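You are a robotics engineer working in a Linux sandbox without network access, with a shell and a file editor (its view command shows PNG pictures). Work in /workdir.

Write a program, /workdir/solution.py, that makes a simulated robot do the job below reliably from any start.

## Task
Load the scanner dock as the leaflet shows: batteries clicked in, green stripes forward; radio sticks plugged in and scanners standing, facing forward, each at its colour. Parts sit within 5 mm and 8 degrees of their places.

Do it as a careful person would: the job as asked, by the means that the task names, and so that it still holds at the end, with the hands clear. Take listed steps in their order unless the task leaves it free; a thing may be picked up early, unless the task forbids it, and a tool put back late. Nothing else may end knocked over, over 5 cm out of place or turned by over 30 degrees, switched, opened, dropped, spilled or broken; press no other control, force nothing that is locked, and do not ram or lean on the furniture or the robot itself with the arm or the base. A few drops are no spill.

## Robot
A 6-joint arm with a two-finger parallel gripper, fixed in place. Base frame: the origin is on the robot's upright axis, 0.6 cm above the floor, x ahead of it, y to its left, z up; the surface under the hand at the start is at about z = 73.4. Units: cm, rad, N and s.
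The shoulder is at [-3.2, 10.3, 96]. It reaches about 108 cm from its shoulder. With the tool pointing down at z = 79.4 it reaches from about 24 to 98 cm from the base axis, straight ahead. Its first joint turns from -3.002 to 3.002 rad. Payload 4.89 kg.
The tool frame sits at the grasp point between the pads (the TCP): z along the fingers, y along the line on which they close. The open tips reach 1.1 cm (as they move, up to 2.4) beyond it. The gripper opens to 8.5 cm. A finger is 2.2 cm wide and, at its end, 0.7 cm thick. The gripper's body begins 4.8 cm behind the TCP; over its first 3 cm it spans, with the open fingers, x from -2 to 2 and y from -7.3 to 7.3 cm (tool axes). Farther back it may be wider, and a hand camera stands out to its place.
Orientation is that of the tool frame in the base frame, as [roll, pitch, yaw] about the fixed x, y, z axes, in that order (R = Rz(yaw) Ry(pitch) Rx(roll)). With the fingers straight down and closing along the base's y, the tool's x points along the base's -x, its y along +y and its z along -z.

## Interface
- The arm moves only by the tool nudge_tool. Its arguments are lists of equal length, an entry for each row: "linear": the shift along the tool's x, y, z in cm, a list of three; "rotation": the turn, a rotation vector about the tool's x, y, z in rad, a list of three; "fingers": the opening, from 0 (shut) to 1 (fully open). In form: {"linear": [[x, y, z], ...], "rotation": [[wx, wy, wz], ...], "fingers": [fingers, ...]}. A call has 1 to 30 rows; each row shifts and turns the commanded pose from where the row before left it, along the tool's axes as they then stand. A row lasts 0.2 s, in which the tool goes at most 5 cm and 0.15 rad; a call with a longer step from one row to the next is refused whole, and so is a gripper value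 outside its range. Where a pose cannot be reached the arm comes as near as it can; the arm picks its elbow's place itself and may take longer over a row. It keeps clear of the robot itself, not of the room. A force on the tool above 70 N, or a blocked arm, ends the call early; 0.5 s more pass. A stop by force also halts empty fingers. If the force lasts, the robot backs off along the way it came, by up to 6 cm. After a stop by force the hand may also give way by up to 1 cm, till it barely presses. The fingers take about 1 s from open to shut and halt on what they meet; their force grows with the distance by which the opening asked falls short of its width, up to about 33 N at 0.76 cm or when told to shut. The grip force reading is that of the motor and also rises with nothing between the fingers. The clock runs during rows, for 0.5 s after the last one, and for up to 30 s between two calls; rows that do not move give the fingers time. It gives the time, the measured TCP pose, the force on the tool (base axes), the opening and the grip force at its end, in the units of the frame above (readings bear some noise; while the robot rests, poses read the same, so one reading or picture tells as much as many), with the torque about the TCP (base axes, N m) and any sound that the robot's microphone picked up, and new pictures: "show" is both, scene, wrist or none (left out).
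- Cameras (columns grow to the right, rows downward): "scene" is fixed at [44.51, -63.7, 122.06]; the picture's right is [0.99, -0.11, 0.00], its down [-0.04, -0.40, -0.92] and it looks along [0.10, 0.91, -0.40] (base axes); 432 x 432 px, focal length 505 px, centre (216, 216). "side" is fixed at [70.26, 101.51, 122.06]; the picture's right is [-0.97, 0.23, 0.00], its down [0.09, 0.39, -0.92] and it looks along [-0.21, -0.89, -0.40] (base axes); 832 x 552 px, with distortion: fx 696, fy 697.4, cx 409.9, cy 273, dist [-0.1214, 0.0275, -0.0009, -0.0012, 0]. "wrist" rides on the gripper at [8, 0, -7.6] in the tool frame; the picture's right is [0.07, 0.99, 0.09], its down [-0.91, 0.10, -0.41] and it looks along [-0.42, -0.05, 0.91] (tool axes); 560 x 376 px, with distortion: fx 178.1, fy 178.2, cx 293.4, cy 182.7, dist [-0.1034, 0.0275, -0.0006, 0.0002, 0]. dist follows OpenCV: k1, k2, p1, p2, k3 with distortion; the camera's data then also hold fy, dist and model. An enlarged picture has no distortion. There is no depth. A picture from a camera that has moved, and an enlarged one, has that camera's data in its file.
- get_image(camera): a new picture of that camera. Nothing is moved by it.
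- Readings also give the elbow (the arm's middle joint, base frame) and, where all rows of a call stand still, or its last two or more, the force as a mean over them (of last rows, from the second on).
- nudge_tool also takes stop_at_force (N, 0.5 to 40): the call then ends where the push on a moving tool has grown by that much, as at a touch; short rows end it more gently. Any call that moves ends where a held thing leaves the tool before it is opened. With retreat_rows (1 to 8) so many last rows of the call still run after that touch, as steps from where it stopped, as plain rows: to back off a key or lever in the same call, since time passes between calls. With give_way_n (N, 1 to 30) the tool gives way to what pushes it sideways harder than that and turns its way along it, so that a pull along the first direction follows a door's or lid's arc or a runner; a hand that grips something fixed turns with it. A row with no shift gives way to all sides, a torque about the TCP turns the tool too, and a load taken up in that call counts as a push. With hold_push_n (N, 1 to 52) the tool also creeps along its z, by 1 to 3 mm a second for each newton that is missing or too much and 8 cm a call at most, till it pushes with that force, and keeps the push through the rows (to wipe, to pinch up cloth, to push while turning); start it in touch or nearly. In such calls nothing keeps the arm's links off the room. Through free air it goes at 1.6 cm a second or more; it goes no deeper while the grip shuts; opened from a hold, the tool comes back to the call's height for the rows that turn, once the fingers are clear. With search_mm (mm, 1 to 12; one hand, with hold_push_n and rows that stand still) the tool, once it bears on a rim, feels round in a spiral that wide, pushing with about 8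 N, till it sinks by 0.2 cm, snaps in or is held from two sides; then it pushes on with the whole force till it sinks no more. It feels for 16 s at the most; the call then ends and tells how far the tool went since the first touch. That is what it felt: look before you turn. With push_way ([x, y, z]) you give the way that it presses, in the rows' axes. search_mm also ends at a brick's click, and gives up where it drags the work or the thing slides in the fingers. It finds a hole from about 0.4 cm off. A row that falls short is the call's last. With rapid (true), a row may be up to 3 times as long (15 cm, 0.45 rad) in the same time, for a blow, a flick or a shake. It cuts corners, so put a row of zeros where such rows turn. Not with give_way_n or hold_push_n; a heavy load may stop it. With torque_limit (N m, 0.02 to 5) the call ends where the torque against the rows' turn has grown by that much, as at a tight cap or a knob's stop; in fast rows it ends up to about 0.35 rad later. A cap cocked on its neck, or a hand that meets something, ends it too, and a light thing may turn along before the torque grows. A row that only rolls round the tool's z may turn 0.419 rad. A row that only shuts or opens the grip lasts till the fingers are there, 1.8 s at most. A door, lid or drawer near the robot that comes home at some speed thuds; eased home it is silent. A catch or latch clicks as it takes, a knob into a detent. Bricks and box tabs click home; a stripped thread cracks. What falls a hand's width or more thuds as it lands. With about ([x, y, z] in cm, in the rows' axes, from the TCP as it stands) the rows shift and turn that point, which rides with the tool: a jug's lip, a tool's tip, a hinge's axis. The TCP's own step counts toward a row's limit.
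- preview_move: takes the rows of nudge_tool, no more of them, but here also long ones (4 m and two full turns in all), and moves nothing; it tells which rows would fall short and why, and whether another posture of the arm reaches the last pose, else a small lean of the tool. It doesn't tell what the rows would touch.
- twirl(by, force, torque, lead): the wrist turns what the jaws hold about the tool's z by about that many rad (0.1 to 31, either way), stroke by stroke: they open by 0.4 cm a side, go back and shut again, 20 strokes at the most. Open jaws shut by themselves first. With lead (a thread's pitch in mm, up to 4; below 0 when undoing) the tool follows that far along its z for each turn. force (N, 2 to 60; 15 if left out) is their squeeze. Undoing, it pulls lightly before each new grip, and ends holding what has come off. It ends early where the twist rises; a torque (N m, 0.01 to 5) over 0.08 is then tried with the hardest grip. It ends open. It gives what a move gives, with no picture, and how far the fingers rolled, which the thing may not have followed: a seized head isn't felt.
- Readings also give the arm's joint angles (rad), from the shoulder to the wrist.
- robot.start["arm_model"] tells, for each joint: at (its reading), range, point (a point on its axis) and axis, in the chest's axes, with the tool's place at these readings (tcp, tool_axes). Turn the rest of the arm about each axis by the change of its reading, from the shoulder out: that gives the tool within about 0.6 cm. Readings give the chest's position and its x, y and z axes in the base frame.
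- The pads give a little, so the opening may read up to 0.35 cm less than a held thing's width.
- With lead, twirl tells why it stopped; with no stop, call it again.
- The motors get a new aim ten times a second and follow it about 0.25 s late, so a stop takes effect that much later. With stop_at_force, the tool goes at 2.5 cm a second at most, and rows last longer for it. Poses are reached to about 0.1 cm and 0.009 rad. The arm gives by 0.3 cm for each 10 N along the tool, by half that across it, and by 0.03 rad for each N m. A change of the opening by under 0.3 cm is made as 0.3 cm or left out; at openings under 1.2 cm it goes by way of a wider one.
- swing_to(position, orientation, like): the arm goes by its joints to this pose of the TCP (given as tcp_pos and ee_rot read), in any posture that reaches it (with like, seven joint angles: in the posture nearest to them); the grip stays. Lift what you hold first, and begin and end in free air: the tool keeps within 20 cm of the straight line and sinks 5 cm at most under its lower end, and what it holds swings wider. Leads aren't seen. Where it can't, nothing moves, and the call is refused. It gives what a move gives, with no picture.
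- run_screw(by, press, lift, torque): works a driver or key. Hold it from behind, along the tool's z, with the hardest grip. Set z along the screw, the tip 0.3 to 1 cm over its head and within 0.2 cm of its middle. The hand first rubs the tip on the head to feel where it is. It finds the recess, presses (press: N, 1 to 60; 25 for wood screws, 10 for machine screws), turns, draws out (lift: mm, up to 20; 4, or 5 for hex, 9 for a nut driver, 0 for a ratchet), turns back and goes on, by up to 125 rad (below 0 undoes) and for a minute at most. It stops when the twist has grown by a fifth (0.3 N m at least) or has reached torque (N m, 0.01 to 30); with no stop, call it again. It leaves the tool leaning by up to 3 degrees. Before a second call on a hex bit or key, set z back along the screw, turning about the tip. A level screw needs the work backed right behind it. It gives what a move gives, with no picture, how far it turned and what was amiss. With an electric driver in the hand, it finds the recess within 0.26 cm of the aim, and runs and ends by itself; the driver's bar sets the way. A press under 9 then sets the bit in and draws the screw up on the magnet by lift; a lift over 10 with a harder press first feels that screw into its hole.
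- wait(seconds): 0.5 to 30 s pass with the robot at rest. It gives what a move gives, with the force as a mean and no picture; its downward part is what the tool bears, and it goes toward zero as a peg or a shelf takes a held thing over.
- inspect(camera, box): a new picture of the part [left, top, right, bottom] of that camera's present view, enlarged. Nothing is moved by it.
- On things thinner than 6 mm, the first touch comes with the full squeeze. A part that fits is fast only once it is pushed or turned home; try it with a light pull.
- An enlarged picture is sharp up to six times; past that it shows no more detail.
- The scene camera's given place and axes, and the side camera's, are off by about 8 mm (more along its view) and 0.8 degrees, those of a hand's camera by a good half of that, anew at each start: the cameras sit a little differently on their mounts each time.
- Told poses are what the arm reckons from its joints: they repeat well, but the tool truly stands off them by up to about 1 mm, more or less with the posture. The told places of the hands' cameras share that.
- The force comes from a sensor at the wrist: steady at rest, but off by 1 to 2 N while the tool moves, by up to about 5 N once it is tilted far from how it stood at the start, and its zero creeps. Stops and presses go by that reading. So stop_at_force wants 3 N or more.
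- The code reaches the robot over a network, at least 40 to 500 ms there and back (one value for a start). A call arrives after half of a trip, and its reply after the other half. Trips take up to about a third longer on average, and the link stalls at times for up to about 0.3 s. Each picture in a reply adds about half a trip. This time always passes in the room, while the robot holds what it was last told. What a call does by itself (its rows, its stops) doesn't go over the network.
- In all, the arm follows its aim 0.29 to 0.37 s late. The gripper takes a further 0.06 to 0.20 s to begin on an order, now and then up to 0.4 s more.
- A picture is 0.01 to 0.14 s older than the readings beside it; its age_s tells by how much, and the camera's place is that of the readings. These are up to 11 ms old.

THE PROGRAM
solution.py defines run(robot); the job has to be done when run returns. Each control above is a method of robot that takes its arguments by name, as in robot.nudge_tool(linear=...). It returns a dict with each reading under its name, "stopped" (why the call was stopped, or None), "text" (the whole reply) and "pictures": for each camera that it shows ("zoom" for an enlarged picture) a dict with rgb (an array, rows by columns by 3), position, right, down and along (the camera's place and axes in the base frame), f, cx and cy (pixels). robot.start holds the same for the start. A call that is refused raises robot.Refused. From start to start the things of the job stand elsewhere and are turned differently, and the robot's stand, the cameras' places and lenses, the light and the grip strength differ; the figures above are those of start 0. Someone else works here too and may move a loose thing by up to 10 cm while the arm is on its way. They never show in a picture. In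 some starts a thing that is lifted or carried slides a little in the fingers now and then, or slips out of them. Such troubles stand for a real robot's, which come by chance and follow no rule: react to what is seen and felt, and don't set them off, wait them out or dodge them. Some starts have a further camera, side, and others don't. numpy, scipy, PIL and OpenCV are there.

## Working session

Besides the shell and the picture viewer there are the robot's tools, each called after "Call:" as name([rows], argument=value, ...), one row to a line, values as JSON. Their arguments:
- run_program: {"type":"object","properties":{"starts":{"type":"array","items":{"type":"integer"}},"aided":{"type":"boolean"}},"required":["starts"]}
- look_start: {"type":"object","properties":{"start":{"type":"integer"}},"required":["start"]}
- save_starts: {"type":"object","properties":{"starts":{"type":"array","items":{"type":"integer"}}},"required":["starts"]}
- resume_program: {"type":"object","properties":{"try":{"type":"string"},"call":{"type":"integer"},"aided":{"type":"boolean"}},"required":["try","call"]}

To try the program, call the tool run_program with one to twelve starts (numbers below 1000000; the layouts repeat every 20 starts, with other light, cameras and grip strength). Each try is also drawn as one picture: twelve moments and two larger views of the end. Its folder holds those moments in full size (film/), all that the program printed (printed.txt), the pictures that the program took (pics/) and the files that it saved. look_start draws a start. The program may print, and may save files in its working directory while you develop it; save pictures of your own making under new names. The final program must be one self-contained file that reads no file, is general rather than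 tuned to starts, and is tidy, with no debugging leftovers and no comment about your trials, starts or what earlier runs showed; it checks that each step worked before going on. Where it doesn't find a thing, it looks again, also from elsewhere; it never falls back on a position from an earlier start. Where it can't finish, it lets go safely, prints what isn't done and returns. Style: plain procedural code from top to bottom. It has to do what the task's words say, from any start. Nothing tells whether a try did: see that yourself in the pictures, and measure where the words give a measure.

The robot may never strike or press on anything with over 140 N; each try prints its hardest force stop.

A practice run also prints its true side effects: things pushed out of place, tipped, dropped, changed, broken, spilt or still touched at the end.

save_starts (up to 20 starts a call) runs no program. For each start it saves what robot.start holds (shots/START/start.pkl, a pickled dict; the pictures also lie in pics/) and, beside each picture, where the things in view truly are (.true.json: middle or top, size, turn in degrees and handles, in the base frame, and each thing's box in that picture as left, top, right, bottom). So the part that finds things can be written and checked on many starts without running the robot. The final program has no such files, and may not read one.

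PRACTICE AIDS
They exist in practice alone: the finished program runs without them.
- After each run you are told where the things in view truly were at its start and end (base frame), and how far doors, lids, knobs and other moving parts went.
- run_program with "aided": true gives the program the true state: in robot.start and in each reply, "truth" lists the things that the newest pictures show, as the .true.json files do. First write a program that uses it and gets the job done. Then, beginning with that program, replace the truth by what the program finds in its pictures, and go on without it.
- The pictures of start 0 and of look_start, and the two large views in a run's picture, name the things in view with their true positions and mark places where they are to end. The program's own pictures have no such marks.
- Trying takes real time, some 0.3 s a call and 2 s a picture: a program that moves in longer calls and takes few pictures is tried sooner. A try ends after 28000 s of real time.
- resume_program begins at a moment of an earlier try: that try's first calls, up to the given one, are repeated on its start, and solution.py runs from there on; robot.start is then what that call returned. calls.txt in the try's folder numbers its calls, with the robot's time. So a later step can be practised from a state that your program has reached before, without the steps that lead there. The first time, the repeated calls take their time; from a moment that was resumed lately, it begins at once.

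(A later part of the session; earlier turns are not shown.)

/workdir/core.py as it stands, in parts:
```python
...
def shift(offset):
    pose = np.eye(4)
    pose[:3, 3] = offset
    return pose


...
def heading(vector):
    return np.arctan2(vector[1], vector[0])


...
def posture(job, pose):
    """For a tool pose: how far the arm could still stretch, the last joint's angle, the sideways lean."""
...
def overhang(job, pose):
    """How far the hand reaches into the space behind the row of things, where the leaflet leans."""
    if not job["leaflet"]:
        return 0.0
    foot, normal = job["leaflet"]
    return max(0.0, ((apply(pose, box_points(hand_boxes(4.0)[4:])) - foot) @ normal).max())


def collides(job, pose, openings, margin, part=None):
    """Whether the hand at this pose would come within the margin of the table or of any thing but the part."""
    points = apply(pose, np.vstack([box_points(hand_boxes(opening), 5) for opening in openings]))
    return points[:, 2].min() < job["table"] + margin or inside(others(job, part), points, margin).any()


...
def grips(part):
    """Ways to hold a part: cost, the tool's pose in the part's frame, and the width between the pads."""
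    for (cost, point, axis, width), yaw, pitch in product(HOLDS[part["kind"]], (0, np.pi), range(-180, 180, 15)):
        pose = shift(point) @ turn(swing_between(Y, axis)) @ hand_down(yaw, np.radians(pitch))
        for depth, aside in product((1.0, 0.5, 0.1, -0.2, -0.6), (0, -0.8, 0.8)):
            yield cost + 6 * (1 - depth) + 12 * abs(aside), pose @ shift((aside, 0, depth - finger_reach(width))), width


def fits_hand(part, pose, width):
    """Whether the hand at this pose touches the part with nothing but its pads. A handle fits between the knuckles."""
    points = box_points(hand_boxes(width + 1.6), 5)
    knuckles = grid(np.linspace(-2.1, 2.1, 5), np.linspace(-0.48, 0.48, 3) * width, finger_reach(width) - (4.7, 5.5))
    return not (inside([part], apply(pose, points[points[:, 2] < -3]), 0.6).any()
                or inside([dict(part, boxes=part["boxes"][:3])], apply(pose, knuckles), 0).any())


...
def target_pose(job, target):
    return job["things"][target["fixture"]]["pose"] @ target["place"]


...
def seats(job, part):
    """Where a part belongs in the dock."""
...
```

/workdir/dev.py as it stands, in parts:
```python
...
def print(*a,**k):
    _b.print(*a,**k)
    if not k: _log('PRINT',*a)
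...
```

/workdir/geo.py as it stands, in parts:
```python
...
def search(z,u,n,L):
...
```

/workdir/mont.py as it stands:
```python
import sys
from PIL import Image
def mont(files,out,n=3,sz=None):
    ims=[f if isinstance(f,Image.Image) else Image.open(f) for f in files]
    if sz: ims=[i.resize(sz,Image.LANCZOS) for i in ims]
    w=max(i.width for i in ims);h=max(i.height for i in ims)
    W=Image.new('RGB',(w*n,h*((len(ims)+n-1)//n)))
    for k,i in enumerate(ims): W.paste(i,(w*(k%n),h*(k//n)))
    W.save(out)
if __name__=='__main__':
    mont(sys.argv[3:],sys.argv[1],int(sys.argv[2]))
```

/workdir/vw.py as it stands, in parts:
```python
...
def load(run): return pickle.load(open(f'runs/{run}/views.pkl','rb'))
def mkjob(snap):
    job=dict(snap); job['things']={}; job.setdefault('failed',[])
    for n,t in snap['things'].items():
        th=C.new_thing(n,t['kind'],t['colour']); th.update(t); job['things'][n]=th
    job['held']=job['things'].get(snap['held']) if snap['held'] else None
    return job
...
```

```bash
cd /workdir && cat > chk10.py <<'EOF'
from vw import *
run,c=sys.argv[1],sys.argv[2]
P=load(run); k=[i for i in range(len(P)) if P[i][1].get('leaflet')]
job=mkjob(P[k[0]][1]); p=job['things'][c+' scanner']; p['front_known']=True
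print(p['pose'][:3,3].round(1),np.degrees(C.heading(p['pose'][:3,0])))
t=C.seats(job,p)[0]; T=C.target_pose(job,t); print(T[:3,3].round(1),np.degrees(C.heading(T[:3,0])))
for cost,g,w in C.grips(p):
    s=p['pose']@g; e=T@g
    if s[2,2]>-0.45 or cost not in (0,8,12): continue
    print(cost,w,'axis',g[:3,2].round(2),'cam',g[:3,0].round(1),'start',np.round(C.posture(job,s),2),np.round(C.posture(job,C.shift(5*C.Z)@s)[0],1),'end',np.round(C.posture(job,e),2),'oh',round(C.overhang(job,s),1),round(C.overhang(job,e),1),'fits',C.fits_hand(p,s,w),'coll',C.collides(job,s,(w,w+1.2),0.1,p),C.collides(job,e,(w,w+1.2),0.1,p))
EOF
python chk10.py 023_start6 yellow; python chk10.py 023_start9 yellow
```

```text
[ 86.1 -22.1  73.9] -114.33309100194589
[ 53.5 -40.7  76.5] 34.195173546787935
0.0 5.4 axis [-0.    0.87 -0.5 ] cam [ 0.  -0.5 -0.9] start [ 2.78e+01 -0.00e+00  1.00e-02] 28.1 end [ 1.16 -3.12  0.03] oh 0.0 4.3 fits False coll True False
0.0 5.4 axis [-0.    0.71 -0.71] cam [ 0.  -0.7 -0.7] start [ 2.611e+01 -1.000e-02  1.000e-02] 25.8 end [ 6.31 -3.11  0.03] oh 0.0 0.0 fits False coll True False
0.0 5.4 axis [-0.    0.5  -0.87] cam [ 0.  -0.9 -0.5] start [ 2.203e+01 -1.000e-02  0.000e+00] 21.2 end [12.33 -3.11  0.02] oh 0.0 0.0 fits False coll True False
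0.0 5.4 axis [-0.    0.26 -0.97] cam [ 0.  -1.  -0.3] start [ 1.622e+01 -1.000e-02  0.000e+00] 15.1 end [ 1.899e+01 -3.100e+00  1.000e-02] oh 0.0 0.0 fits False coll False False
0.0 5.4 axis [-0. -0. -1.] cam [ 0. -1.  0.] start [ 9.46 -0.01  0.  ] 8.2 end [25.97 -3.09  0.  ] oh 0.0 0.0 fits True coll False False
0.0 5.4 axis [ 0.   -0.26 -0.97] cam [ 0.  -1.   0.3] start [ 2.38 -0.01  0.  ] 1.1 end [ 3.285e+01 -3.090e+00  1.000e-02] oh 0.0 0.0 fits False coll False False
0.0 5.4 axis [ 0.   -0.5  -0.87] cam [ 0.  -0.9  0.5] start [-4.52 -0.    0.  ] -5.7 end [ 3.899e+01 -3.090e+00  3.000e-02] oh 0.0 0.0 fits False coll True False
0.0 5.4 axis [ 0.   -0.71 -0.71] cam [ 0.  -0.7  0.7] start [-10.86  -0.     0.  ] -11.8 end [43.51 -3.09  0.05] oh 3.4 0.0 fits False coll True False
0.0 5.4 axis [ 0.   -0.87 -0.5 ] cam [ 0.  -0.5  0.9] start [-16.35  -0.     0.  ] -17.1 end [45.44 -3.1   0.07] oh 9.7 0.0 fits False coll True False
0.0 5.4 axis [ 0.   -0.87 -0.5 ] cam [-0.   0.5 -0.9] start [-16.35   3.14   0.  ] -17.1 end [4.544e+01 4.000e-02 7.000e-02] oh 9.7 0.0 fits False coll True False
0.0 5.4 axis [ 0.   -0.71 -0.71] cam [-0.   0.7 -0.7] start [-10.86   3.14   0.  ] -11.8 end [43.51  0.05  0.05] oh 3.4 0.0 fits False coll True False
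0.0 5.4 axis [ 0.   -0.5  -0.87] cam [-0.   0.9 -0.5] start [-4.52  3.14  0.  ] -5.7 end [3.899e+01 5.000e-02 3.000e-02] oh 0.0 0.0 fits False coll True False
0.0 5.4 axis [ 0.   -0.26 -0.97] cam [-0.   1.  -0.3] start [2.38 3.14 0.  ] 1.1 end [3.285e+01 5.000e-02 1.000e-02] oh 0.0 0.0 fits False coll False False
0.0 5.4 axis [ 0.  0. -1.] cam [-0.  1.  0.] start [9.46 3.14 0.  ] 8.2 end [25.97  0.05  0.  ] oh 0.0 0.0 fits True coll False False
0.0 5.4 axis [-0.    0.26 -0.97] cam [-0.   1.   0.3] start [16.22  3.14  0.  ] 15.1 end [1.899e+01 4.000e-02 1.000e-02] oh 0.0 0.0 fits False coll False False
0.0 5.4 axis [-0.    0.5  -0.87] cam [-0.   0.9  0.5] start [22.03  3.14  0.  ] 21.2 end [12.33  0.04  0.02] oh 0.0 0.0 fits False coll True False
0.0 5.4 axis [-0.    0.71 -0.71] cam [-0.   0.7  0.7] start [2.611e+01 3.140e+00 1.000e-02] 25.8 end [6.31 0.03 0.03] oh 0.0 0.0 fits False coll True False
0.0 5.4 axis [-0.    0.87 -0.5 ] cam [-0.   0.5  0.9] start [2.78e+01 3.14e+00 1.00e-02] 28.1 end [1.16 0.02 0.03] oh 0.0 4.3 fits False coll True False
8.0 3.3 axis [-0.87  0.06 -0.5 ] cam [ 0.5  0.1 -0.9] start [11.22 -2.11  0.85] 11.0 end [17.8   2.19  0.79] oh 1.3 0.0 fits False coll True True
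8.0 3.3 axis [-0.71  0.08 -0.7 ] cam [ 0.7  0.1 -0.7] start [12.68 -1.9   0.71] 12.3 end [20.14  1.99  0.65] oh 0.0 0.0 fits False coll False False
8.0 3.3 axis [-0.5   0.1  -0.86] cam [ 0.9  0.1 -0.5] start [13.22 -1.76  0.51] 12.6 end [22.17  1.84  0.46] oh 0.0 0.0 fits False coll False False
8.0 3.3 axis [-0.26  0.11 -0.96] cam [ 1.   0.  -0.3] start [13.05 -1.66  0.27] 12.3 end [24.07  1.72  0.24] oh 0.0 0.0 fits False coll False False
8.0 3.3 axis [ 0.    0.12 -0.99] cam [1. 0. 0.] start [12.25 -1.58  0.  ] 11.5 end [2.586e+01 1.620e+00 1.000e-02] oh 0.0 0.0 fits False coll False False
8.0 3.3 axis [ 0.26  0.11 -0.96] cam [ 1.  -0.   0.3] start [10.92 -1.49  0.27] 10.2 end [27.44  1.51  0.25] oh 0.0 0.0 fits False coll True False
8.0 3.3 axis [ 0.5   0.1  -0.86] cam [ 0.9 -0.1  0.5] start [ 9.15 -1.4   0.51] 8.6 end [28.67  1.4   0.48] oh 0.0 0.0 fits False coll True False
8.0 3.3 axis [ 0.71  0.08 -0.7 ] cam [ 0.7 -0.1  0.7] start [ 7.04 -1.27  0.71] 6.7 end [29.36  1.25  0.67] oh 0.0 0.0 fits False coll True False
8.0 3.3 axis [ 0.87  0.06 -0.5 ] cam [ 0.5 -0.1  0.9] start [ 4.52 -1.07  0.85] 4.4 end [29.16  1.04  0.81] oh 0.0 0.0 fits False coll True False
8.0 3.3 axis [ 0.87  0.06 -0.5 ] cam [-0.5  0.1 -0.9] start [4.52 2.07 0.85] 4.4 end [29.16 -2.1   0.81] oh 0.0 0.0 fits False coll True False
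8.0 3.3 axis [ 0.71  0.08 -0.7 ] cam [-0.7  0.1 -0.7] start [7.04 1.87 0.71] 6.7 end [29.36 -1.89  0.67] oh 0.0 0.0 fits False coll True False
8.0 3.3 axis [ 0.5   0.1  -0.86] cam [-0.9  0.1 -0.5] start [9.15 1.75 0.51] 8.6 end [28.67 -1.75  0.48] oh 0.0 0.0 fits False coll True False
8.0 3.3 axis [ 0.26  0.11 -0.96] cam [-1.   0.  -0.3] start [10.92  1.65  0.27] 10.2 end [27.44 -1.63  0.25] oh 0.0 0.0 fits False coll True False
8.0 3.3 axis [ 0.    0.12 -0.99] cam [-1.  0.  0.] start [12.25  1.56  0.  ] 11.5 end [ 2.586e+01 -1.520e+00  1.000e-02] oh 0.0 0.0 fits False coll True False
8.0 3.3 axis [-0.26  0.11 -0.96] cam [-1.  -0.   0.3] start [13.05  1.48  0.27] 12.3 end [24.07 -1.42  0.24] oh 0.0 0.0 fits False coll False False
8.0 3.3 axis [-0.5   0.1  -0.86] cam [-0.9 -0.1  0.5] start [13.22  1.38  0.51] 12.6 end [22.17 -1.3   0.46] oh 0.0 0.0 fits False coll False False
8.0 3.3 axis [-0.71  0.08 -0.7 ] cam [-0.7 -0.1  0.7] start [12.68  1.24  0.71] 12.3 end [20.14 -1.16  0.65] oh 0.0 0.0 fits False coll False False
8.0 3.3 axis [-0.87  0.06 -0.5 ] cam [-0.5 -0.1  0.9] start [11.22  1.03  0.85] 11.0 end [17.8  -0.95  0.79] oh 1.3 0.0 fits False coll False False
12.0 4.8 axis [-0.87 -0.   -0.5 ] cam [ 0.5 -0.  -0.9] start [ 9.23 -2.08  0.83] 9.3 end [19.88  2.24  0.81] oh 4.6 0.0 fits True coll True True
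12.0 4.8 axis [-0.71 -0.   -0.71] cam [ 0.7 -0.  -0.7] start [10.34 -1.88  0.69] 10.2 end [23.    2.01  0.67] oh 1.0 0.0 fits False coll True True
12.0 4.8 axis [-0.5  -0.   -0.87] cam [ 0.9 -0.  -0.5] start [10.64 -1.76  0.49] 10.3 end [25.65  1.86  0.48] oh 0.0 0.0 fits False coll True True
12.0 4.8 axis [-0.26 -0.   -0.97] cam [ 1.  -0.  -0.3] start [10.34 -1.66  0.26] 9.8 end [28.    1.73  0.26] oh 0.0 0.0 fits False coll True True
12.0 4.8 axis [ 0. -0. -1.] cam [1. 0. 0.] start [ 9.53 -1.58  0.  ] 9.0 end [30.    1.62  0.  ] oh 0.0 0.0 fits False coll True True
12.0 4.8 axis [ 0.26 -0.   -0.97] cam [1.  0.  0.3] start [ 8.29 -1.5   0.26] 7.8 end [31.51  1.51  0.26] oh 0.0 0.0 fits False coll True True
12.0 4.8 axis [ 0.5  -0.   -0.87] cam [0.9 0.  0.5] start [ 6.72 -1.4   0.49] 6.4 end [32.39  1.39  0.49] oh 0.0 0.0 fits False coll True True
12.0 4.8 axis [ 0.71 -0.   -0.71] cam [0.7 0.  0.7] start [ 4.88 -1.28  0.69] 4.7 end [32.47  1.23  0.69] oh 0.0 0.0 fits False coll True True
12.0 4.8 axis [ 0.87 -0.   -0.5 ] cam [0.5 0.  0.9] start [ 2.69 -1.1   0.84] 2.8 end [31.43  1.    0.82] oh 0.0 0.0 fits False coll True True
12.0 4.8 axis [ 0.87 -0.   -0.5 ] cam [-0.5  0.  -0.9] start [2.69 2.04 0.84] 2.8 end [31.43 -2.14  0.82] oh 0.0 0.0 fits True coll True True
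12.0 4.8 axis [ 0.71 -0.   -0.71] cam [-0.7  0.  -0.7] start [4.88 1.86 0.69] 4.7 end [32.47 -1.91  0.69] oh 0.0 0.0 fits False coll True True
12.0 4.8 axis [ 0.5   0.   -0.87] cam [-0.9  0.  -0.5] start [6.72 1.74 0.49] 6.4 end [32.39 -1.75  0.49] oh 0.0 0.0 fits False coll True True
12.0 4.8 axis [ 0.26  0.   -0.97] cam [-1.   0.  -0.3] start [8.29 1.65 0.26] 7.8 end [31.51 -1.63  0.26] oh 0.0 0.0 fits False coll True True
12.0 4.8 axis [ 0.  0. -1.] cam [-1.  0.  0.] start [9.53 1.56 0.  ] 9.0 end [30.   -1.52  0.  ] oh 0.0 0.0 fits False coll True True
12.0 4.8 axis [-0.26  0.   -0.97] cam [-1.   0.   0.3] start [10.34  1.48  0.26] 9.8 end [28.   -1.41  0.26] oh 0.0 0.0 fits False coll True True
12.0 4.8 axis [-0.5   0.   -0.87] cam [-0.9  0.   0.5] start [10.64  1.39  0.49] 10.3 end [25.65 -1.29  0.48] oh 0.0 0.0 fits False coll True True
12.0 4.8 axis [-0.71  0.   -0.71] cam [-0.7 -0.   0.7] start [10.34  1.26  0.69] 10.2 end [23.   -1.13  0.67] oh 0.7 0.0 fits False coll True True
12.0 4.8 axis [-0.87  0.   -0.5 ] cam [-0.5 -0.   0.9] start [9.23 1.06 0.83] 9.3 end [19.88 -0.9   0.81] oh 4.6 0.0 fits False coll True True
[101.7  -8.4  73.8] -144.64691017919728
[ 85.  -25.6  76.4] -124.88730379566086
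0.0 5.4 axis [-0.    0.87 -0.5 ] cam [ 0.  -0.5 -0.9] start [6.7  0.58 0.69] 6.8 end [27.04  0.09  0.16] oh 0.0 0.0 fits False coll True False
0.0 5.4 axis [-0.    0.71 -0.71] cam [ 0.  -0.7 -0.7] start [6.31 0.71 0.55] 6.0 end [25.25  0.12  0.12] oh 0.0 0.0 fits False coll True False
0.0 5.4 axis [-0.    0.5  -0.87] cam [ 0.  -0.9 -0.5] start [3.98 0.76 0.37] 3.3 end [21.16  0.14  0.08] oh 0.0 0.0 fits False coll True False
0.0 5.4 axis [-0.    0.26 -0.97] cam [ 0.  -1.  -0.3] start [0.4  0.77 0.18] -0.5 end [15.44  0.14  0.04] oh 0.0 0.0 fits False coll False False
0.0 5.4 axis [-0. -0. -1.] cam [ 0. -1.  0.] start [-3.9   0.74  0.  ] -5.0 end [8.83 0.14 0.  ] oh 0.0 0.0 fits True coll False False
0.0 5.4 axis [ 0.   -0.26 -0.97] cam [ 0.  -1.   0.3] start [-8.58  0.68  0.17] -9.6 end [1.95 0.12 0.03] oh 0.0 0.0 fits False coll False False
0.0 5.4 axis [ 0.   -0.5  -0.87] cam [ 0.  -0.9  0.5] start [-13.37   0.59   0.3 ] -14.4 end [-4.74  0.1   0.06] oh 0.0 0.0 fits False coll True False
0.0 5.4 axis [ 0.   -0.71 -0.71] cam [ 0.  -0.7  0.7] start [-18.12   0.47   0.41] -19.0 end [-10.86   0.08   0.08] oh 0.0 0.0 fits False coll True False
0.0 5.4 axis [ 0.   -0.87 -0.5 ] cam [ 0.  -0.5  0.9] start [-22.67   0.33   0.49] -23.3 end [-16.15   0.05   0.09] oh 6.4 5.3 fits False coll True False
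0.0 5.4 axis [ 0.   -0.87 -0.5 ] cam [-0.   0.5 -0.9] start [-22.67  -2.81   0.49] -23.3 end [-16.15  -3.09   0.09] oh 6.4 5.3 fits False coll True False
0.0 5.4 axis [ 0.   -0.71 -0.71] cam [-0.   0.7 -0.7] start [-18.12  -2.67   0.41] -19.0 end [-10.86  -3.06   0.08] oh 0.0 0.0 fits False coll True False
0.0 5.4 axis [ 0.   -0.5  -0.87] cam [-0.   0.9 -0.5] start [-13.37  -2.55   0.3 ] -14.4 end [-4.74 -3.04  0.06] oh 0.0 0.0 fits False coll True False
0.0 5.4 axis [ 0.   -0.26 -0.97] cam [-0.   1.  -0.3] start [-8.58 -2.47  0.17] -9.6 end [ 1.95 -3.02  0.03] oh 0.0 0.0 fits False coll False False
0.0 5.4 axis [ 0.  0. -1.] cam [-0.  1.  0.] start [-3.9 -2.4  0. ] -5.0 end [ 8.83 -3.01  0.  ] oh 0.0 0.0 fits True coll False False
0.0 5.4 axis [-0.    0.26 -0.97] cam [-0.   1.   0.3] start [ 0.4  -2.37  0.18] -0.5 end [15.44 -3.    0.04] oh 0.0 0.0 fits False coll False False
0.0 5.4 axis [-0.    0.5  -0.87] cam [-0.   0.9  0.5] start [ 3.98 -2.38  0.37] 3.3 end [21.16 -3.    0.08] oh 0.0 0.0 fits False coll True False
0.0 5.4 axis [-0.    0.71 -0.71] cam [-0.   0.7  0.7] start [ 6.31 -2.43  0.55] 6.0 end [25.25 -3.02  0.12] oh 0.0 0.0 fits False coll True False
0.0 5.4 axis [-0.    0.87 -0.5 ] cam [-0.   0.5  0.9] start [ 6.7  -2.56  0.69] 6.8 end [27.04 -3.05  0.16] oh 0.0 0.0 fits False coll True False
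8.0 3.3 axis [-0.87  0.06 -0.5 ] cam [ 0.5  0.1 -0.9] start [ 9.9  -0.76  0.72] 10.4 end [14.86 -1.86  0.87] oh 0.0 0.0 fits False coll True True
8.0 3.3 axis [-0.71  0.08 -0.7 ] cam [ 0.7  0.1 -0.7] start [ 9.58 -0.86  0.55] 9.6 end [15.22 -1.7   0.71] oh 0.0 0.0 fits False coll True False
8.0 3.3 axis [-0.5   0.1  -0.86] cam [ 0.9  0.1 -0.5] start [ 7.04 -0.89  0.34] 6.7 end [14.76 -1.6   0.5 ] oh 0.0 0.0 fits False coll True False
8.0 3.3 axis [-0.26  0.11 -0.96] cam [ 1.   0.  -0.3] start [ 3.04 -0.88  0.13] 2.5 end [13.58 -1.51  0.25] oh 0.0 0.0 fits False coll True False
8.0 3.3 axis [ 0.    0.12 -0.99] cam [1. 0. 0.] start [-1.89 -0.83  0.08] -2.5 end [11.81 -1.43  0.02] oh 0.0 0.0 fits False coll True False
8.0 3.3 axis [ 0.26  0.11 -0.96] cam [ 1.  -0.   0.3] start [-7.31 -0.74  0.26] -8.0 end [ 9.58 -1.34  0.28] oh 0.0 0.0 fits False coll False False
8.0 3.3 axis [ 0.5   0.1  -0.86] cam [ 0.9 -0.1  0.5] start [-12.96  -0.63   0.41] -13.6 end [ 7.01 -1.23  0.51] oh 0.0 0.0 fits False coll False False
8.0 3.3 axis [ 0.71  0.08 -0.7 ] cam [ 0.7 -0.1  0.7] start [-18.67  -0.48   0.52] -19.2 end [ 4.17 -1.08  0.69] oh 0.0 0.0 fits False coll False True
8.0 3.3 axis [ 0.87  0.06 -0.5 ] cam [ 0.5 -0.1  0.9] start [-24.29  -0.3    0.59] -24.6 end [ 0.82 -0.85  0.82] oh 0.0 0.0 fits False coll False True
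8.0 3.3 axis [ 0.87  0.06 -0.5 ] cam [-0.5  0.1 -0.9] start [-24.29   2.84   0.59] -24.6 end [0.82 2.29 0.82] oh 0.0 0.0 fits False coll False True
8.0 3.3 axis [ 0.71  0.08 -0.7 ] cam [-0.7  0.1 -0.7] start [-18.67   2.66   0.52] -19.2 end [4.17 2.06 0.69] oh 0.0 0.0 fits False coll False True
8.0 3.3 axis [ 0.5   0.1  -0.86] cam [-0.9  0.1 -0.5] start [-12.96   2.51   0.41] -13.6 end [7.01 1.91 0.51] oh 0.0 0.0 fits False coll False True
8.0 3.3 axis [ 0.26  0.11 -0.96] cam [-1.   0.  -0.3] start [-7.31  2.4   0.26] -8.0 end [9.58 1.8  0.28] oh 0.0 0.0 fits False coll False True
8.0 3.3 axis [ 0.    0.12 -0.99] cam [-1.  0.  0.] start [-1.89  2.32  0.08] -2.5 end [11.81  1.71  0.02] oh 0.0 0.0 fits False coll False False
8.0 3.3 axis [-0.26  0.11 -0.96] cam [-1.  -0.   0.3] start [3.04 2.27 0.13] 2.5 end [13.58  1.63  0.25] oh 0.0 0.0 fits False coll True False
8.0 3.3 axis [-0.5   0.1  -0.86] cam [-0.9 -0.1  0.5] start [7.04 2.25 0.34] 6.7 end [14.76  1.54  0.5 ] oh 0.0 0.0 fits False coll True False
8.0 3.3 axis [-0.71  0.08 -0.7 ] cam [-0.7 -0.1  0.7] start [9.58 2.28 0.55] 9.6 end [15.22  1.44  0.71] oh 0.0 0.0 fits False coll True False
8.0 3.3 axis [-0.87  0.06 -0.5 ] cam [-0.5 -0.1  0.9] start [9.9  2.38 0.72] 10.4 end [14.86  1.28  0.87] oh 0.0 0.0 fits False coll True False
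12.0 4.8 axis [-0.87 -0.   -0.5 ] cam [ 0.5 -0.  -0.9] start [ 8.38 -0.71  0.75] 9.2 end [13.   -1.85  0.86] oh 0.0 0.0 fits True coll True True
12.0 4.8 axis [-0.71 -0.   -0.71] cam [ 0.7 -0.  -0.7] start [ 8.02 -0.84  0.6 ] 8.3 end [13.06 -1.7   0.7 ] oh 0.0 0.0 fits False coll True True
12.0 4.8 axis [-0.5  -0.   -0.87] cam [ 0.9 -0.  -0.5] start [ 5.4  -0.88  0.41] 5.3 end [12.37 -1.6   0.5 ] oh 0.0 0.0 fits False coll True True
12.0 4.8 axis [-0.26 -0.   -0.97] cam [ 1.  -0.  -0.3] start [ 1.34 -0.88  0.2 ] 1.0 end [11.08 -1.52  0.26] oh 0.0 0.0 fits False coll True True
12.0 4.8 axis [ 0. -0. -1.] cam [1. 0. 0.] start [-3.57 -0.84  0.  ] -4.0 end [ 9.31 -1.44  0.  ] oh 0.0 0.0 fits False coll True True
12.0 4.8 axis [ 0.26 -0.   -0.97] cam [1.  0.  0.3] start [-8.91 -0.78  0.18] -9.4 end [ 7.17 -1.35  0.25] oh 0.0 0.0 fits False coll True True
12.0 4.8 axis [ 0.5  -0.   -0.87] cam [0.9 0.  0.5] start [-14.39  -0.68   0.34] -14.8 end [ 4.79 -1.25  0.48] oh 0.0 0.0 fits False coll True True
12.0 4.8 axis [ 0.71 -0.   -0.71] cam [0.7 0.  0.7] start [-19.83  -0.56   0.47] -20.1 end [ 2.21 -1.11  0.67] oh 0.0 0.0 fits False coll True True
12.0 4.8 axis [ 0.87 -0.   -0.5 ] cam [0.5 0.  0.9] start [-25.11  -0.4    0.56] -25.2 end [-0.76 -0.9   0.8 ] oh 0.0 0.0 fits False coll True True
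12.0 4.8 axis [ 0.87 -0.   -0.5 ] cam [-0.5  0.  -0.9] start [-25.11   2.74   0.56] -25.2 end [-0.76  2.24  0.8 ] oh 0.0 0.0 fits True coll True True
12.0 4.8 axis [ 0.71 -0.   -0.71] cam [-0.7  0.  -0.7] start [-19.83   2.59   0.47] -20.1 end [2.21 2.03 0.67] oh 0.0 0.0 fits False coll True True
12.0 4.8 axis [ 0.5   0.   -0.87] cam [-0.9  0.  -0.5] start [-14.39   2.46   0.34] -14.8 end [4.79 1.89 0.48] oh 0.0 0.0 fits False coll True True
12.0 4.8 axis [ 0.26  0.   -0.97] cam [-1.   0.  -0.3] start [-8.91  2.36  0.18] -9.4 end [7.17 1.79 0.25] oh 0.0 0.0 fits False coll True True
12.0 4.8 axis [ 0.  0. -1.] cam [-1.  0.  0.] start [-3.57  2.3   0.  ] -4.0 end [9.31 1.7  0.  ] oh 0.0 0.0 fits False coll True True
12.0 4.8 axis [-0.26  0.   -0.97] cam [-1.   0.   0.3] start [1.34 2.26 0.2 ] 1.0 end [11.08  1.63  0.26] oh 0.0 0.0 fits False coll True True
12.0 4.8 axis [-0.5   0.   -0.87] cam [-0.9  0.   0.5] start [5.4  2.26 0.41] 5.3 end [12.37  1.54  0.5 ] oh 0.0 0.0 fits False coll True True
12.0 4.8 axis [-0.71  0.   -0.71] cam [-0.7 -0.   0.7] start [8.02 2.3  0.6 ] 8.3 end [13.06  1.44  0.7 ] oh 0.0 0.0 fits False coll True True
12.0 4.8 axis [-0.87  0.   -0.5 ] cam [-0.5 -0.   0.9] start [8.38 2.43 0.75] 9.2 end [13.    1.3   0.86] oh 0.0 0.0 fits False coll True True
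```

```bash
cd /workdir && sleep 60; wc -l chk5_new.txt; python - <<'EOF'
import re,numpy as np
for l in open('chk5_new.txt'):
    m=re.search(r'\[(.*?)\]',l)
    if not m: print(l); continue
    e=np.array(m.group(1).split(),float)
    if abs(e).max()>0.25: print(l.strip())
EOF
```

```text
0 chk5_new.txt
```

```bash
cd /workdir && (cat core.py dev.py; echo "_pio=parts_in_order"; echo "parts_in_order=lambda job:[p for p in _pio(job) if p['kind']=='scanner']") > solution.py; sleep 200; wc -l chk5_new.txt; pgrep -f chk5
```

```text
160 chk5_new.txt
```

Call:
run_program(starts=[6,26,9,29,15,14], aided=true)

```text
start 6: the program ran to its end; ended at 227 s after 134 calls; force stops 0; side effects: none; picture: runs/027_start6/film.png
truly, at the start (base frame, cm): scanner dock middle [65.0, -35.5, 76.6], turned 34.0 degrees; yellow stocktake scanner middle [84.2, -21.2, 81.8], turned -114.0 degrees; blue stocktake scanner middle [88.1, -12.4, 81.8], turned -114.0 degrees; scanner battery middle [47.5, -57.8, 77.2], turned 49.0 degrees; scanner battery middle [44.0, -61.8, 77.2], turned -131.0 degrees; scanner battery middle [40.4, -65.9, 77.2], turned 49.0 degrees; yellow radio stick middle [37.2, -60.5, 76.3], turned 49.0 degrees; blue radio stick middle [41.8, -55.2, 76.3], turned 49.0 degrees; battery holder middle [41.7, -59.9, 74.6], turned -131.0 degrees
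truly, at the end (base frame, cm): scanner dock middle [65.0, -35.5, 76.6], turned 34.0 degrees; yellow stocktake scanner middle [54.7, -42.5, 84.4], turned 35.0 degrees; blue stocktake scanner middle [75.2, -28.4, 84.4], turned 34.0 degrees; scanner battery middle [47.5, -57.8, 77.2], turned 49.0 degrees; scanner battery middle [44.0, -61.8, 77.2], turned -131.0 degrees; scanner battery middle [40.4, -65.9, 77.2], turned 49.0 degrees; yellow radio stick middle [37.2, -60.5, 76.3], turned 49.0 degrees; blue radio stick middle [41.8, -55.2, 76.3], turned 49.0 degrees; scanner dock leaflet middle [83.2, -53.9, 86.5], turned -135.0 degrees; scanner holder middle [88.0, -17.7, 75.0], turned -114.0 degrees; battery holder middle [41.7, -59.9, 74.6], turned -131.0 degrees
All parts are seated in the dock.

start 26: the program ran to its end; ended at 256 s after 153 calls; force stops 0; side effects: none; picture: runs/027_start26/film.png
truly, at the start (base frame, cm): scanner dock middle [65.0, -35.5, 76.5], turned 34.0 degrees; yellow stocktake scanner middle [84.2, -21.2, 81.8], turned -114.0 degrees; blue stocktake scanner middle [88.1, -12.4, 81.8], turned -114.0 degrees; scanner battery middle [47.5, -57.8, 77.1], turned 49.0 degrees; scanner battery middle [44.0, -61.8, 77.1], turned -131.0 degrees; scanner battery middle [40.4, -65.9, 77.1], turned 49.0 degrees; yellow radio stick middle [37.2, -60.5, 76.3], turned 49.0 degrees; blue radio stick middle [41.8, -55.2, 76.3], turned 49.0 degrees; duster middle [1.6, -75.8, 75.2], its own corners [[-0.9, -76.4, 73.5], [3.7, -87.5, 73.5], [11.4, -64.3, 73.7], [-10.1, -65.4, 73.7]], 37% lying open; battery holder middle [41.7, -59.9, 74.5], turned -131.0 degrees
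truly, at the end (base frame, cm): scanner dock middle [65.0, -35.5, 76.5], turned 34.0 degrees; yellow stocktake scanner middle [54.7, -42.5, 84.4], turned 35.0 degrees; blue stocktake scanner middle [75.2, -28.4, 84.4], turned 34.0 degrees; scanner battery middle [47.5, -57.8, 77.1], turned 49.0 degrees; scanner battery middle [44.0, -61.8, 77.1], turned -131.0 degrees; scanner battery middle [40.4, -65.9, 77.1], turned 49.0 degrees; yellow radio stick middle [37.2, -60.5, 76.3], turned 49.0 degrees; blue radio stick middle [41.8, -55.2, 76.3], turned 49.0 degrees; scanner dock leaflet middle [83.2, -53.9, 86.5], turned -135.0 degrees; scanner holder middle [88.1, -17.7, 74.9], turned -114.0 degrees; battery holder middle [41.7, -59.9, 74.5], turned -131.0 degrees
yellow scanner: it slid too far in the fingers
All parts are seated in the dock.

start 9: the program ran to its end; ended at 156 s after 95 calls; force stops 0; side effects: none; picture: runs/027_start9/film.png
truly, at the start (base frame, cm): scanner dock middle [76.1, -34.5, 76.5], turned -125.0 degrees; yellow stocktake scanner middle [100.5, -6.7, 81.8], turned -145.0 degrees; blue stocktake scanner middle [92.6, -12.3, 81.8], turned -145.0 degrees; scanner battery middle [59.6, -52.9, 77.1], turned 56.0 degrees; scanner battery middle [56.6, -57.4, 77.1], turned -124.0 degrees; scanner battery middle [53.5, -61.8, 77.1], turned 56.0 degrees; yellow radio stick middle [49.6, -56.9, 76.3], turned 59.0 degrees; blue radio stick middle [53.6, -51.1, 76.3], turned -121.0 degrees
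truly, at the end (base frame, cm): scanner dock middle [76.1, -34.5, 76.5], turned -125.0 degrees; yellow stocktake scanner middle [83.3, -24.4, 84.4], turned -125.0 degrees; blue stocktake scanner middle [69.1, -44.8, 84.4], turned -125.0 degrees; scanner battery middle [59.6, -52.9, 77.1], turned 56.0 degrees; scanner battery middle [56.6, -57.4, 77.1], turned -124.0 degrees; scanner battery middle [53.5, -61.8, 77.1], turned 56.0 degrees; yellow radio stick middle [49.6, -56.9, 76.3], turned 59.0 degrees; blue radio stick middle [53.6, -51.1, 76.3], turned -121.0 degrees; scanner dock leaflet middle [95.1, -50.0, 86.5], turned -141.0 degrees; battery holder middle [54.1, -55.7, 74.5], turned -124.0 degrees
All parts are seated in the dock.

start 29: the program ran to its end; ended at 205 s after 100 calls; force stops 0; side effects: none; picture: runs/027_start29/film.png
truly, at the start (base frame, cm): scanner dock middle [76.1, -34.5, 77.7], turned -125.0 degrees; yellow stocktake scanner middle [100.5, -6.7, 82.9], turned -145.0 degrees; blue stocktake scanner middle [92.6, -12.3, 82.9], turned -145.0 degrees; scanner battery middle [59.6, -52.9, 78.3], turned 56.0 degrees; scanner battery middle [56.6, -57.4, 78.3], turned -124.0 degrees; scanner battery middle [53.5, -61.8, 78.3], turned 56.0 degrees; yellow radio stick middle [49.6, -56.9, 77.4], turned 59.0 degrees; blue radio stick middle [53.6, -51.1, 77.4], turned -121.0 degrees; scanner holder middle [97.7, -11.2, 76.1], turned -145.0 degrees
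truly, at the end (base frame, cm): scanner dock middle [76.1, -34.5, 77.7], turned -125.0 degrees; yellow stocktake scanner middle [83.2, -24.5, 85.5], turned -125.0 degrees; blue stocktake scanner middle [69.2, -44.8, 85.5], turned -125.0 degrees; scanner battery middle [59.6, -52.9, 78.3], turned 56.0 degrees; scanner battery middle [56.6, -57.4, 78.3], turned -124.0 degrees; scanner battery middle [53.5, -61.8, 78.3], turned 56.0 degrees; yellow radio stick middle [49.6, -56.9, 77.4], turned 59.0 degrees; blue radio stick middle [53.6, -51.1, 77.4], turned -121.0 degrees; scanner dock leaflet middle [95.1, -50.0, 87.6], turned -141.0 degrees; battery holder middle [54.1, -55.7, 75.7], turned -124.0 degrees
All parts are seated in the dock.

start 15: the program ran to its end; ended at 178 s after 108 calls; force stops 0; side effects: none; picture: runs/027_start15/film.png
truly, at the start (base frame, cm): scanner dock middle [77.1, -25.7, 76.7], turned 76.0 degrees; yellow stocktake scanner middle [100.6, -1.8, 82.0], turned -118.0 degrees; blue stocktake scanner middle [96.1, -10.3, 82.0], turned -119.0 degrees; scanner battery middle [66.3, -49.2, 77.3], turned 38.0 degrees; scanner battery middle [62.0, -52.5, 77.3], turned -142.0 degrees; scanner battery middle [57.7, -55.8, 77.3], turned -144.0 degrees; yellow radio stick middle [61.1, -45.6, 76.5], turned 38.0 degrees; blue radio stick middle [55.6, -49.9, 76.5], turned 38.0 degrees; battery holder middle [60.2, -50.2, 74.7], turned -142.0 degrees
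truly, at the end (base frame, cm): scanner dock middle [77.1, -25.7, 76.7], turned 76.0 degrees; yellow stocktake scanner middle [73.9, -37.6, 84.6], turned 76.0 degrees; blue stocktake scanner middle [80.1, -13.6, 84.6], turned 76.0 degrees; scanner battery middle [66.3, -49.2, 77.3], turned 38.0 degrees; scanner battery middle [62.0, -52.5, 77.3], turned -142.0 degrees; scanner battery middle [57.7, -55.8, 77.3], turned -144.0 degrees; yellow radio stick middle [61.1, -45.6, 76.5], turned 38.0 degrees; blue radio stick middle [55.6, -49.9, 76.5], turned 38.0 degrees; battery holder middle [60.2, -50.2, 74.7], turned -142.0 degrees; scanner dock leaflet middle [98.5, -44.8, 86.7], turned -128.0 degrees
All parts are seated in the dock.

start 14: the program ran to its end; ended at 154 s after 102 calls; force stops 0; side effects: none; picture: runs/027_start14/film.png
truly, at the start (base frame, cm): scanner dock middle [78.1, -26.8, 78.2], turned -122.0 degrees; yellow stocktake scanner middle [94.9, -10.4, 83.5], turned -124.0 degrees; blue stocktake scanner middle [100.3, -2.4, 83.5], turned -125.0 degrees; scanner battery middle [62.9, -51.1, 78.8], turned 43.0 degrees; scanner battery middle [58.9, -54.7, 78.8], turned -137.0 degrees; scanner battery middle [55.0, -58.4, 78.8], turned 43.0 degrees; yellow radio stick middle [52.3, -52.7, 78.0], turned 43.0 degrees; blue radio stick middle [57.4, -47.9, 78.0], turned 43.0 degrees
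truly, at the end (base frame, cm): scanner dock middle [78.1, -26.8, 78.2], turned -122.0 degrees; yellow stocktake scanner middle [84.8, -16.4, 86.1], turned -122.0 degrees; blue stocktake scanner middle [71.7, -37.4, 86.1], turned -122.0 degrees; scanner battery middle [62.9, -51.1, 78.8], turned 43.0 degrees; scanner battery middle [58.9, -54.7, 78.8], turned -137.0 degrees; scanner battery middle [55.0, -58.4, 78.8], turned 43.0 degrees; yellow radio stick middle [52.3, -52.7, 78.0], turned 43.0 degrees; blue radio stick middle [57.4, -47.9, 78.0], turned 43.0 degrees; scanner dock leaflet middle [90.8, -49.3, 88.2], turned -123.0 degrees; battery holder middle [56.9, -52.5, 76.2], turned -137.0 degrees; scanner holder middle [99.3, -7.6, 76.6], turned -124.0 degrees
All parts are seated in the dock.
```

```bash
cd /workdir && python summ.py 027; python - <<'EOF'
import re,numpy as np
for l in open('chk5_new.txt'):
    m=re.search(r'\[(.*?)\]',l)
    if not m: print(l); continue
    e=np.array(m.group(1).split(),float)
    if abs(e).max()>0.25: print(l.strip())
EOF
cut -c1-200 runs/027_start26/out.txt | sed -n 4,50p
```

```text
== runs/027_start6
   yellow scanner |(0.03,0.06)T2.82 6:2.83 12:2.74 |(0.12,0.04)T3.00 6:3.04 12:2.91 |(-0.12,-0.06)T2.90 6:2.92 12:2.91 |(0.02,0.05)T2.75 6:2.70 12:2.33 |(0.03,0.07)T0.09
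 226.9 PRINT All parts are seated in the dock.
== runs/027_start9
 155.7 PRINT All parts are seated in the dock.
== runs/027_start14
   blue scanner |(-0.07,0.06)T2.64 6:1.77 |(-0.07,-0.04)T0.05
 154.3 PRINT All parts are seated in the dock.
== runs/027_start15
 177.7 PRINT All parts are seated in the dock.
== runs/027_start26
yellow scanner   81.8    grip pic15 sup[0.3, '..', 0.45] [-7.13 -0.8   2.49] [56.2  6.4] [ 84.13 -21.18  85.86] yaw -117.0 tilt 20.3 ERR [-0.47 -0.18  0.26] yaw -2.0 truetilt 17
   yellow scanner |(-0.03,0.11)T2.56 6:2.55 12:2.54 |(0.08,0.07)T2.78 6:2.77 12:2.76 |(-0.08,0.02)T2.70 6:2.69 12:2.68 |(-0.02,0.11)T0.01
 143.6 PRINT yellow scanner: it slid too far in the fingers
 255.4 PRINT All parts are seated in the dock.
== runs/027_start29
 203.8 PRINT All parts are seated in the dock.
018_start15 53 [-0.4   0.04  0.11] tilt 0.8 3 sup 0.64 t 0.7
018_start15 54 [-0.34  0.    0.14] tilt 0.1 4 sup 0.67 t 0.7
018_start15 55 [-0.26 -0.04  0.06] tilt 1.2 4 sup 0.57 t 0.7
018_start15 56 [-0.33 -0.04  0.14] tilt 0.8 3 sup 0.61 t 0.7
018_start15 58 [-0.35  0.05  0.1 ] tilt 0.5 4 sup 0.57 t 0.7
018_start15 71 [ 0.87 -0.31  0.05] tilt 11.1 7 sup 0.58 t 0.7
018_start15 74 [ 0.88 -0.33  0.07] tilt 11.0 7 sup 0.64 t 0.7
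026_start17 25 [ 0.26 -0.4   0.01] tilt 83.2 85 sup 0.67 t 0.3
026_start17 27 [-0.42 -0.29 -0.56] tilt 0.2 4 sup 0.54 t 0.3
026_start19 25 [-0.26  0.17  0.09] tilt 0.2 0 sup 0.66 t 0.3
026_start19 40 [ 0.02 -0.32 -2.15] tilt 68.7 100 sup 0.70 t 0.2
026_start19 95 [-0.33 -0.61  0.7 ] tilt 131.1 131 sup 0.84 t 0.3
026_start19 96 [-0.12 -0.01  0.52] tilt 98.0 98 sup 0.83 t 0.3
026_start19 97 [-0.1  -0.02  0.71] tilt 97.8 98 sup 0.75 t 0.3
026_start19 98 [-0.08 -0.05  0.46] tilt 98.9 98 sup 0.63 t 0.3
026_start19 99 [-0.07  0.32  0.7 ] tilt 98.4 93 sup 0.63 t 0.2
026_start19 100 [-0.02  0.27  0.58] tilt 98.0 93 sup 0.70 t 0.2
026_start19 101 [-0.01  0.38  0.62] tilt 98.0 93 sup 0.67 t 0.2
026_start19 102 [0.02 0.34 0.62] tilt 97.7 93 sup 0.70 t 0.2
026_start19 103 [-0.02  0.31  0.61] tilt 98.0 94 sup 0.67 t 0.2
026_start19 104 [-0.01  0.35  0.53] tilt 97.9 94 sup 0.70 t 0.2
026_start19 105 [0.   0.27 0.55] tilt 98.8 95 sup 0.63 t 0.2
026_start19 111 [-0.11 -0.01  0.29] tilt 0.3 1 sup 0.61 t 0.2
026_start19 113 [-0.36  0.36 -0.2 ] tilt 0.2 0 sup 0.70 t 0.3
  38.6 find tray False [0.48, 0.16] pic8 sup[0.35] 
  47.0 find holder True [0.38, 0.66, 0.32, 0.71] pic9 sup[0.89, 0.84] [ 88.04 -17.7   74.93] yaw -114.1 tilt 0.0 ERR [0.04 0.   0.03] yaw -0.1 truetilt 0
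  58.2 find tray True [0.46, 0.77, 0.45, 0.74] pic11 sup[0.95, 0.93] [ 41.69 -59.91  74.52] yaw -130.9 tilt 0.0 ERR [-0.01 -0.01  0.02] yaw 0.1 truetilt 0
  66.0 examine yellow scanner True True pic13 sup[0.8] [ 84.2  -21.25  81.79] yaw -113.9 tilt 0.5 ERR [ 0.   -0.05 -0.01] yaw 0.1 truetilt 0 seat 37.71 2.588
  66.0    plan pitch 59 width 3.3 open 5.7 dock [-12.4   2.2   3.2] [[11.0, 1.0, 0.8, 1.5], [17.6, -0.9, 0.8, 0.0]]
  81.8    picked pic14 sup[0.93] 3.35 [-5.4  -0.64  4.84] [49.2  6.8]
  81.8    grip pic15 sup[0.3, '..', 0.45] [-7.13 -0.8   2.49] [56.2  6.4] [ 84.13 -21.18  85.86] yaw -117.0 tilt 20.3 ERR [-0.47 -0.18  0.26] yaw -2.0 truetilt 17
  94.8    grip pic17 sup[0.57, '..', 0.82] [-7.05 -0.59  3.41] [55.5  6.7] [ 84.65 -20.92  87.72] yaw -113.3 tilt 3.4 ERR [-0.05 -0.02  0.02] yaw -1.3 truetilt 3
  94.8    hover pic18 sup[] [ 88.04 -17.7   74.93] yaw -114.1 tilt 0.0 ERR [0.04 0.   0.03] yaw -0.1 truetilt 0
 101.1       rows {'stop_at_force': 5} [85.16, -23.64, 84.06] [3.7, -0.9, -0.3] 3.35 ['TOUCH'] [-0.03  0.11] h=2.56
 102.8       rows {'hold_push_n': 6} [85.14, -23.63, 84.05] [2.4, -0.3, 4.8] 3.35 [] [-0.03  0.11] h=2.55
 104.5       rows {'hold_push_n': 12} [85.12, -23.63, 84.03] [1.3, 0.4, 9.7] 3.35 [] [-0.03  0.12] h=2.54
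 105.9    grip pic19 sup[0.83, '..', 0.83] [-7.07 -0.61  3.4 ] [55.5  6.8] [ 84.17 -21.3   84.96] yaw -113.6 tilt 0.3 ERR [-0.03  0.    0.06] yaw -0.6 truetilt 0
 109.6       rows {'stop_at_force': 5} [85.32, -23.25, 84.28] [3.8, -1.9, -0.7] 3.35 ['TOUCH'] [0.08 0.07] h=2.78
 111.2       rows {'hold_push_n': 6} [85.32, -23.28, 84.26] [3.6, -2.1, 4.0] 3.35 [] [0.08 0.07] h=2.77
 112.9       rows {'hold_push_n': 12} [85.31, -23.3, 84.25] [4.0, -2.7, 9.5] 3.35 [] [0.07 0.07] h=2.76
 115.5    grip pic20 sup[0.8, '..', 0.8] [-7.07 -0.62  3.43] [55.5  6.9] [ 84.41 -21.05  85.41] yaw -113.8 tilt 1.3 ERR [ 0.01 -0.05  0.01] yaw -0.8 truetilt 1
 119.7       rows {'stop_at_force': 5} [84.99, -23.92, 84.22] [4.7, -0.9, -1.5] 3.35 ['TOUCH'] [-0.08  0.02] h=2.70
 121.4       rows {'hold_push_n': 6} [84.95, -23.88, 84.21] [5.6, 0.2, 4.0] 3.35 [] [-0.08  0.03] h=2.69
 123.0       rows {'hold_push_n': 12} [84.98, -23.9, 84.2] [4.8, 1.0, 9.7] 3.35 [] [-0.07  0.03] h=2.68
 124.3    grip pic21 sup[0.79, '..', 0.79] [-7.08 -0.6   3.29] [55.6  6.7] [ 83.98 -21.7   84.95] yaw -114.0 tilt 0.5 ERR [-0.02 -0.1   0.05] yaw -1.0 truetilt 0
 131.5    grip pic23 sup[0.81, '..', 0.81] [-7.07 -0.61  3.38] [55.5  6.8] [ 84.23 -21.15  87.75] yaw -113.9 tilt 0.6 ERR [-0.07 -0.05  0.05] yaw -0.9 truetilt 1
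 131.5    hover pic24 sup[] [ 88.04 -17.7   74.93] yaw -114.1 tilt 0.0 ERR [0.04 0.   0.03] yaw -0.1 truetilt 0
 140.3       rows {'stop_at_force': 5} [85.19, -23.6, 81.51] [3.6, -1.6, -0.1] 3.35 ['TOUCH'] [-0.02  0.11] h=0.01
 140.3    inserted False h=0.01
 143.6 PRINT yellow scanner: it slid too far in the fingers
 154.0 examine yellow scanner True True pic26 sup[0.77] [ 84.38 -21.31  81.77] yaw -113.0 tilt 0.5 ERR [-0.02 -0.01 -0.03] yaw 0.0 truetilt 0 seat 37.86 2.573
 154.0    plan pitch 59 width 3.3 open 5.7 dock [-12.4   2.2   3.2] [[10.4, 1.0, 0.8, 2.0], [17.6, -0.9, 0.8, 0.0]]
 169.6    picked pic27 sup[0.91] 3.35 [-5.46 -0.64  4.85] [49.3  6.8]
 169.6    grip pic28 sup[0.8, '..', 0.8] [-5.49 -0.64  4.75] [49.5  6.8] [ 84.37 -21.26  86.74] yaw -113.8 tilt 0.2 ERR [-0.03  0.04  0.04] yaw -0.8 truetilt 0
 185.4    grip pic30 sup[0.81, '..', 0.81] [-5.5  -0.61  4.76] [49.5  6.8] [ 54.7  -42.45  90.81] yaw 34.6 tilt 0.3 ERR [ 0.   -0.05  0.01] yaw -0.4 truetilt 0
 185.4    hover pic31 sup[0.7] [ 65.   -35.54  76.55] yaw 34.8 tilt 0.0 ERR [ 0.   -0.04  0.05] yaw 0.8 truetilt 0
 194.5       rows {'stop_at_force': 5} [54.83, -40.15, 83.6] [2.4, 1.3, 0.5] 3.35 ['TOUCH'] [-0.02  0.07] h=-0.01
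 194.5    inserted False h=-0.01
 206.8 examine yellow scanner True True pic33 sup[0.8] [ 54.7  -42.49  84.38] yaw 35.3 tilt 0.3 ERR [-0.    0.01 -0.02] yaw 0.3 truetilt 0 seat 0.07 0.010
 212.0 examine blue scanner True True pic35 sup[0.79] [ 88.1  -12.54  81.75] yaw -113.7 tilt 0.2 ERR [ 0.   -0.04 -0.05] yaw 0.3 truetilt 0 seat 21.03 2.592
 212.0    plan pitch 0 width 5.4 open 7.8 dock [12.4  2.2  3.2] [[7.6, 0.1, 0.0, 0.0], [16.1, -2.7, 0.0, 0.0]]
 222.2    picked pic36 sup[0.92] 5.4 [-1.51  0.   13.71] [ 0.1 -0. ]
 222.2    grip pic37 sup[0.91, '..', 0.92] [-1.370e+00  1.000e-02  1.371e+01] [-0.4 -0.1] [ 88.08 -12.54  86.78] yaw -113.5 tilt 0.0 ERR [-0.02 -0.04 -0.02] yaw 0.5 truetilt 0
 230.8    grip pic39 sup[0.94, '..', 0.94] [-1.390e+00  1.000e-02  1.369e+01] [-0.3 -0.2] [ 75.09 -28.48  90.74] yaw 34.6 tilt 0.1 ERR [-0.01  0.02  0.04] yaw 0.6 truetilt 0
 230.8    hover pic40 sup[0.87] [ 64.97 -35.57  76.53] yaw 34.4 tilt 0.0 ERR [-0.03 -0.07  0.03] yaw 0.4 truetilt 0
 240.2       rows {'stop_at_force': 5} [74.82, -27.92, 90.12] [-0.1, 0.1, -1.8] 5.4 ['TOUCH'] [ 0.02 -0.06] h=0.01
 240.2    inserted False h=0.01
 251.5 examine blue scanner True True pic42 sup[0.81] [ 75.22 -28.45  84.33] yaw 34.6 tilt 0.2 ERR [ 0.02 -0.05 -0.07] yaw 0.6 truetilt 0 seat 0.11 0.004
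 255.4 PRINT All parts are seated in the dock.
 255.4 cpu 18.710095043
```

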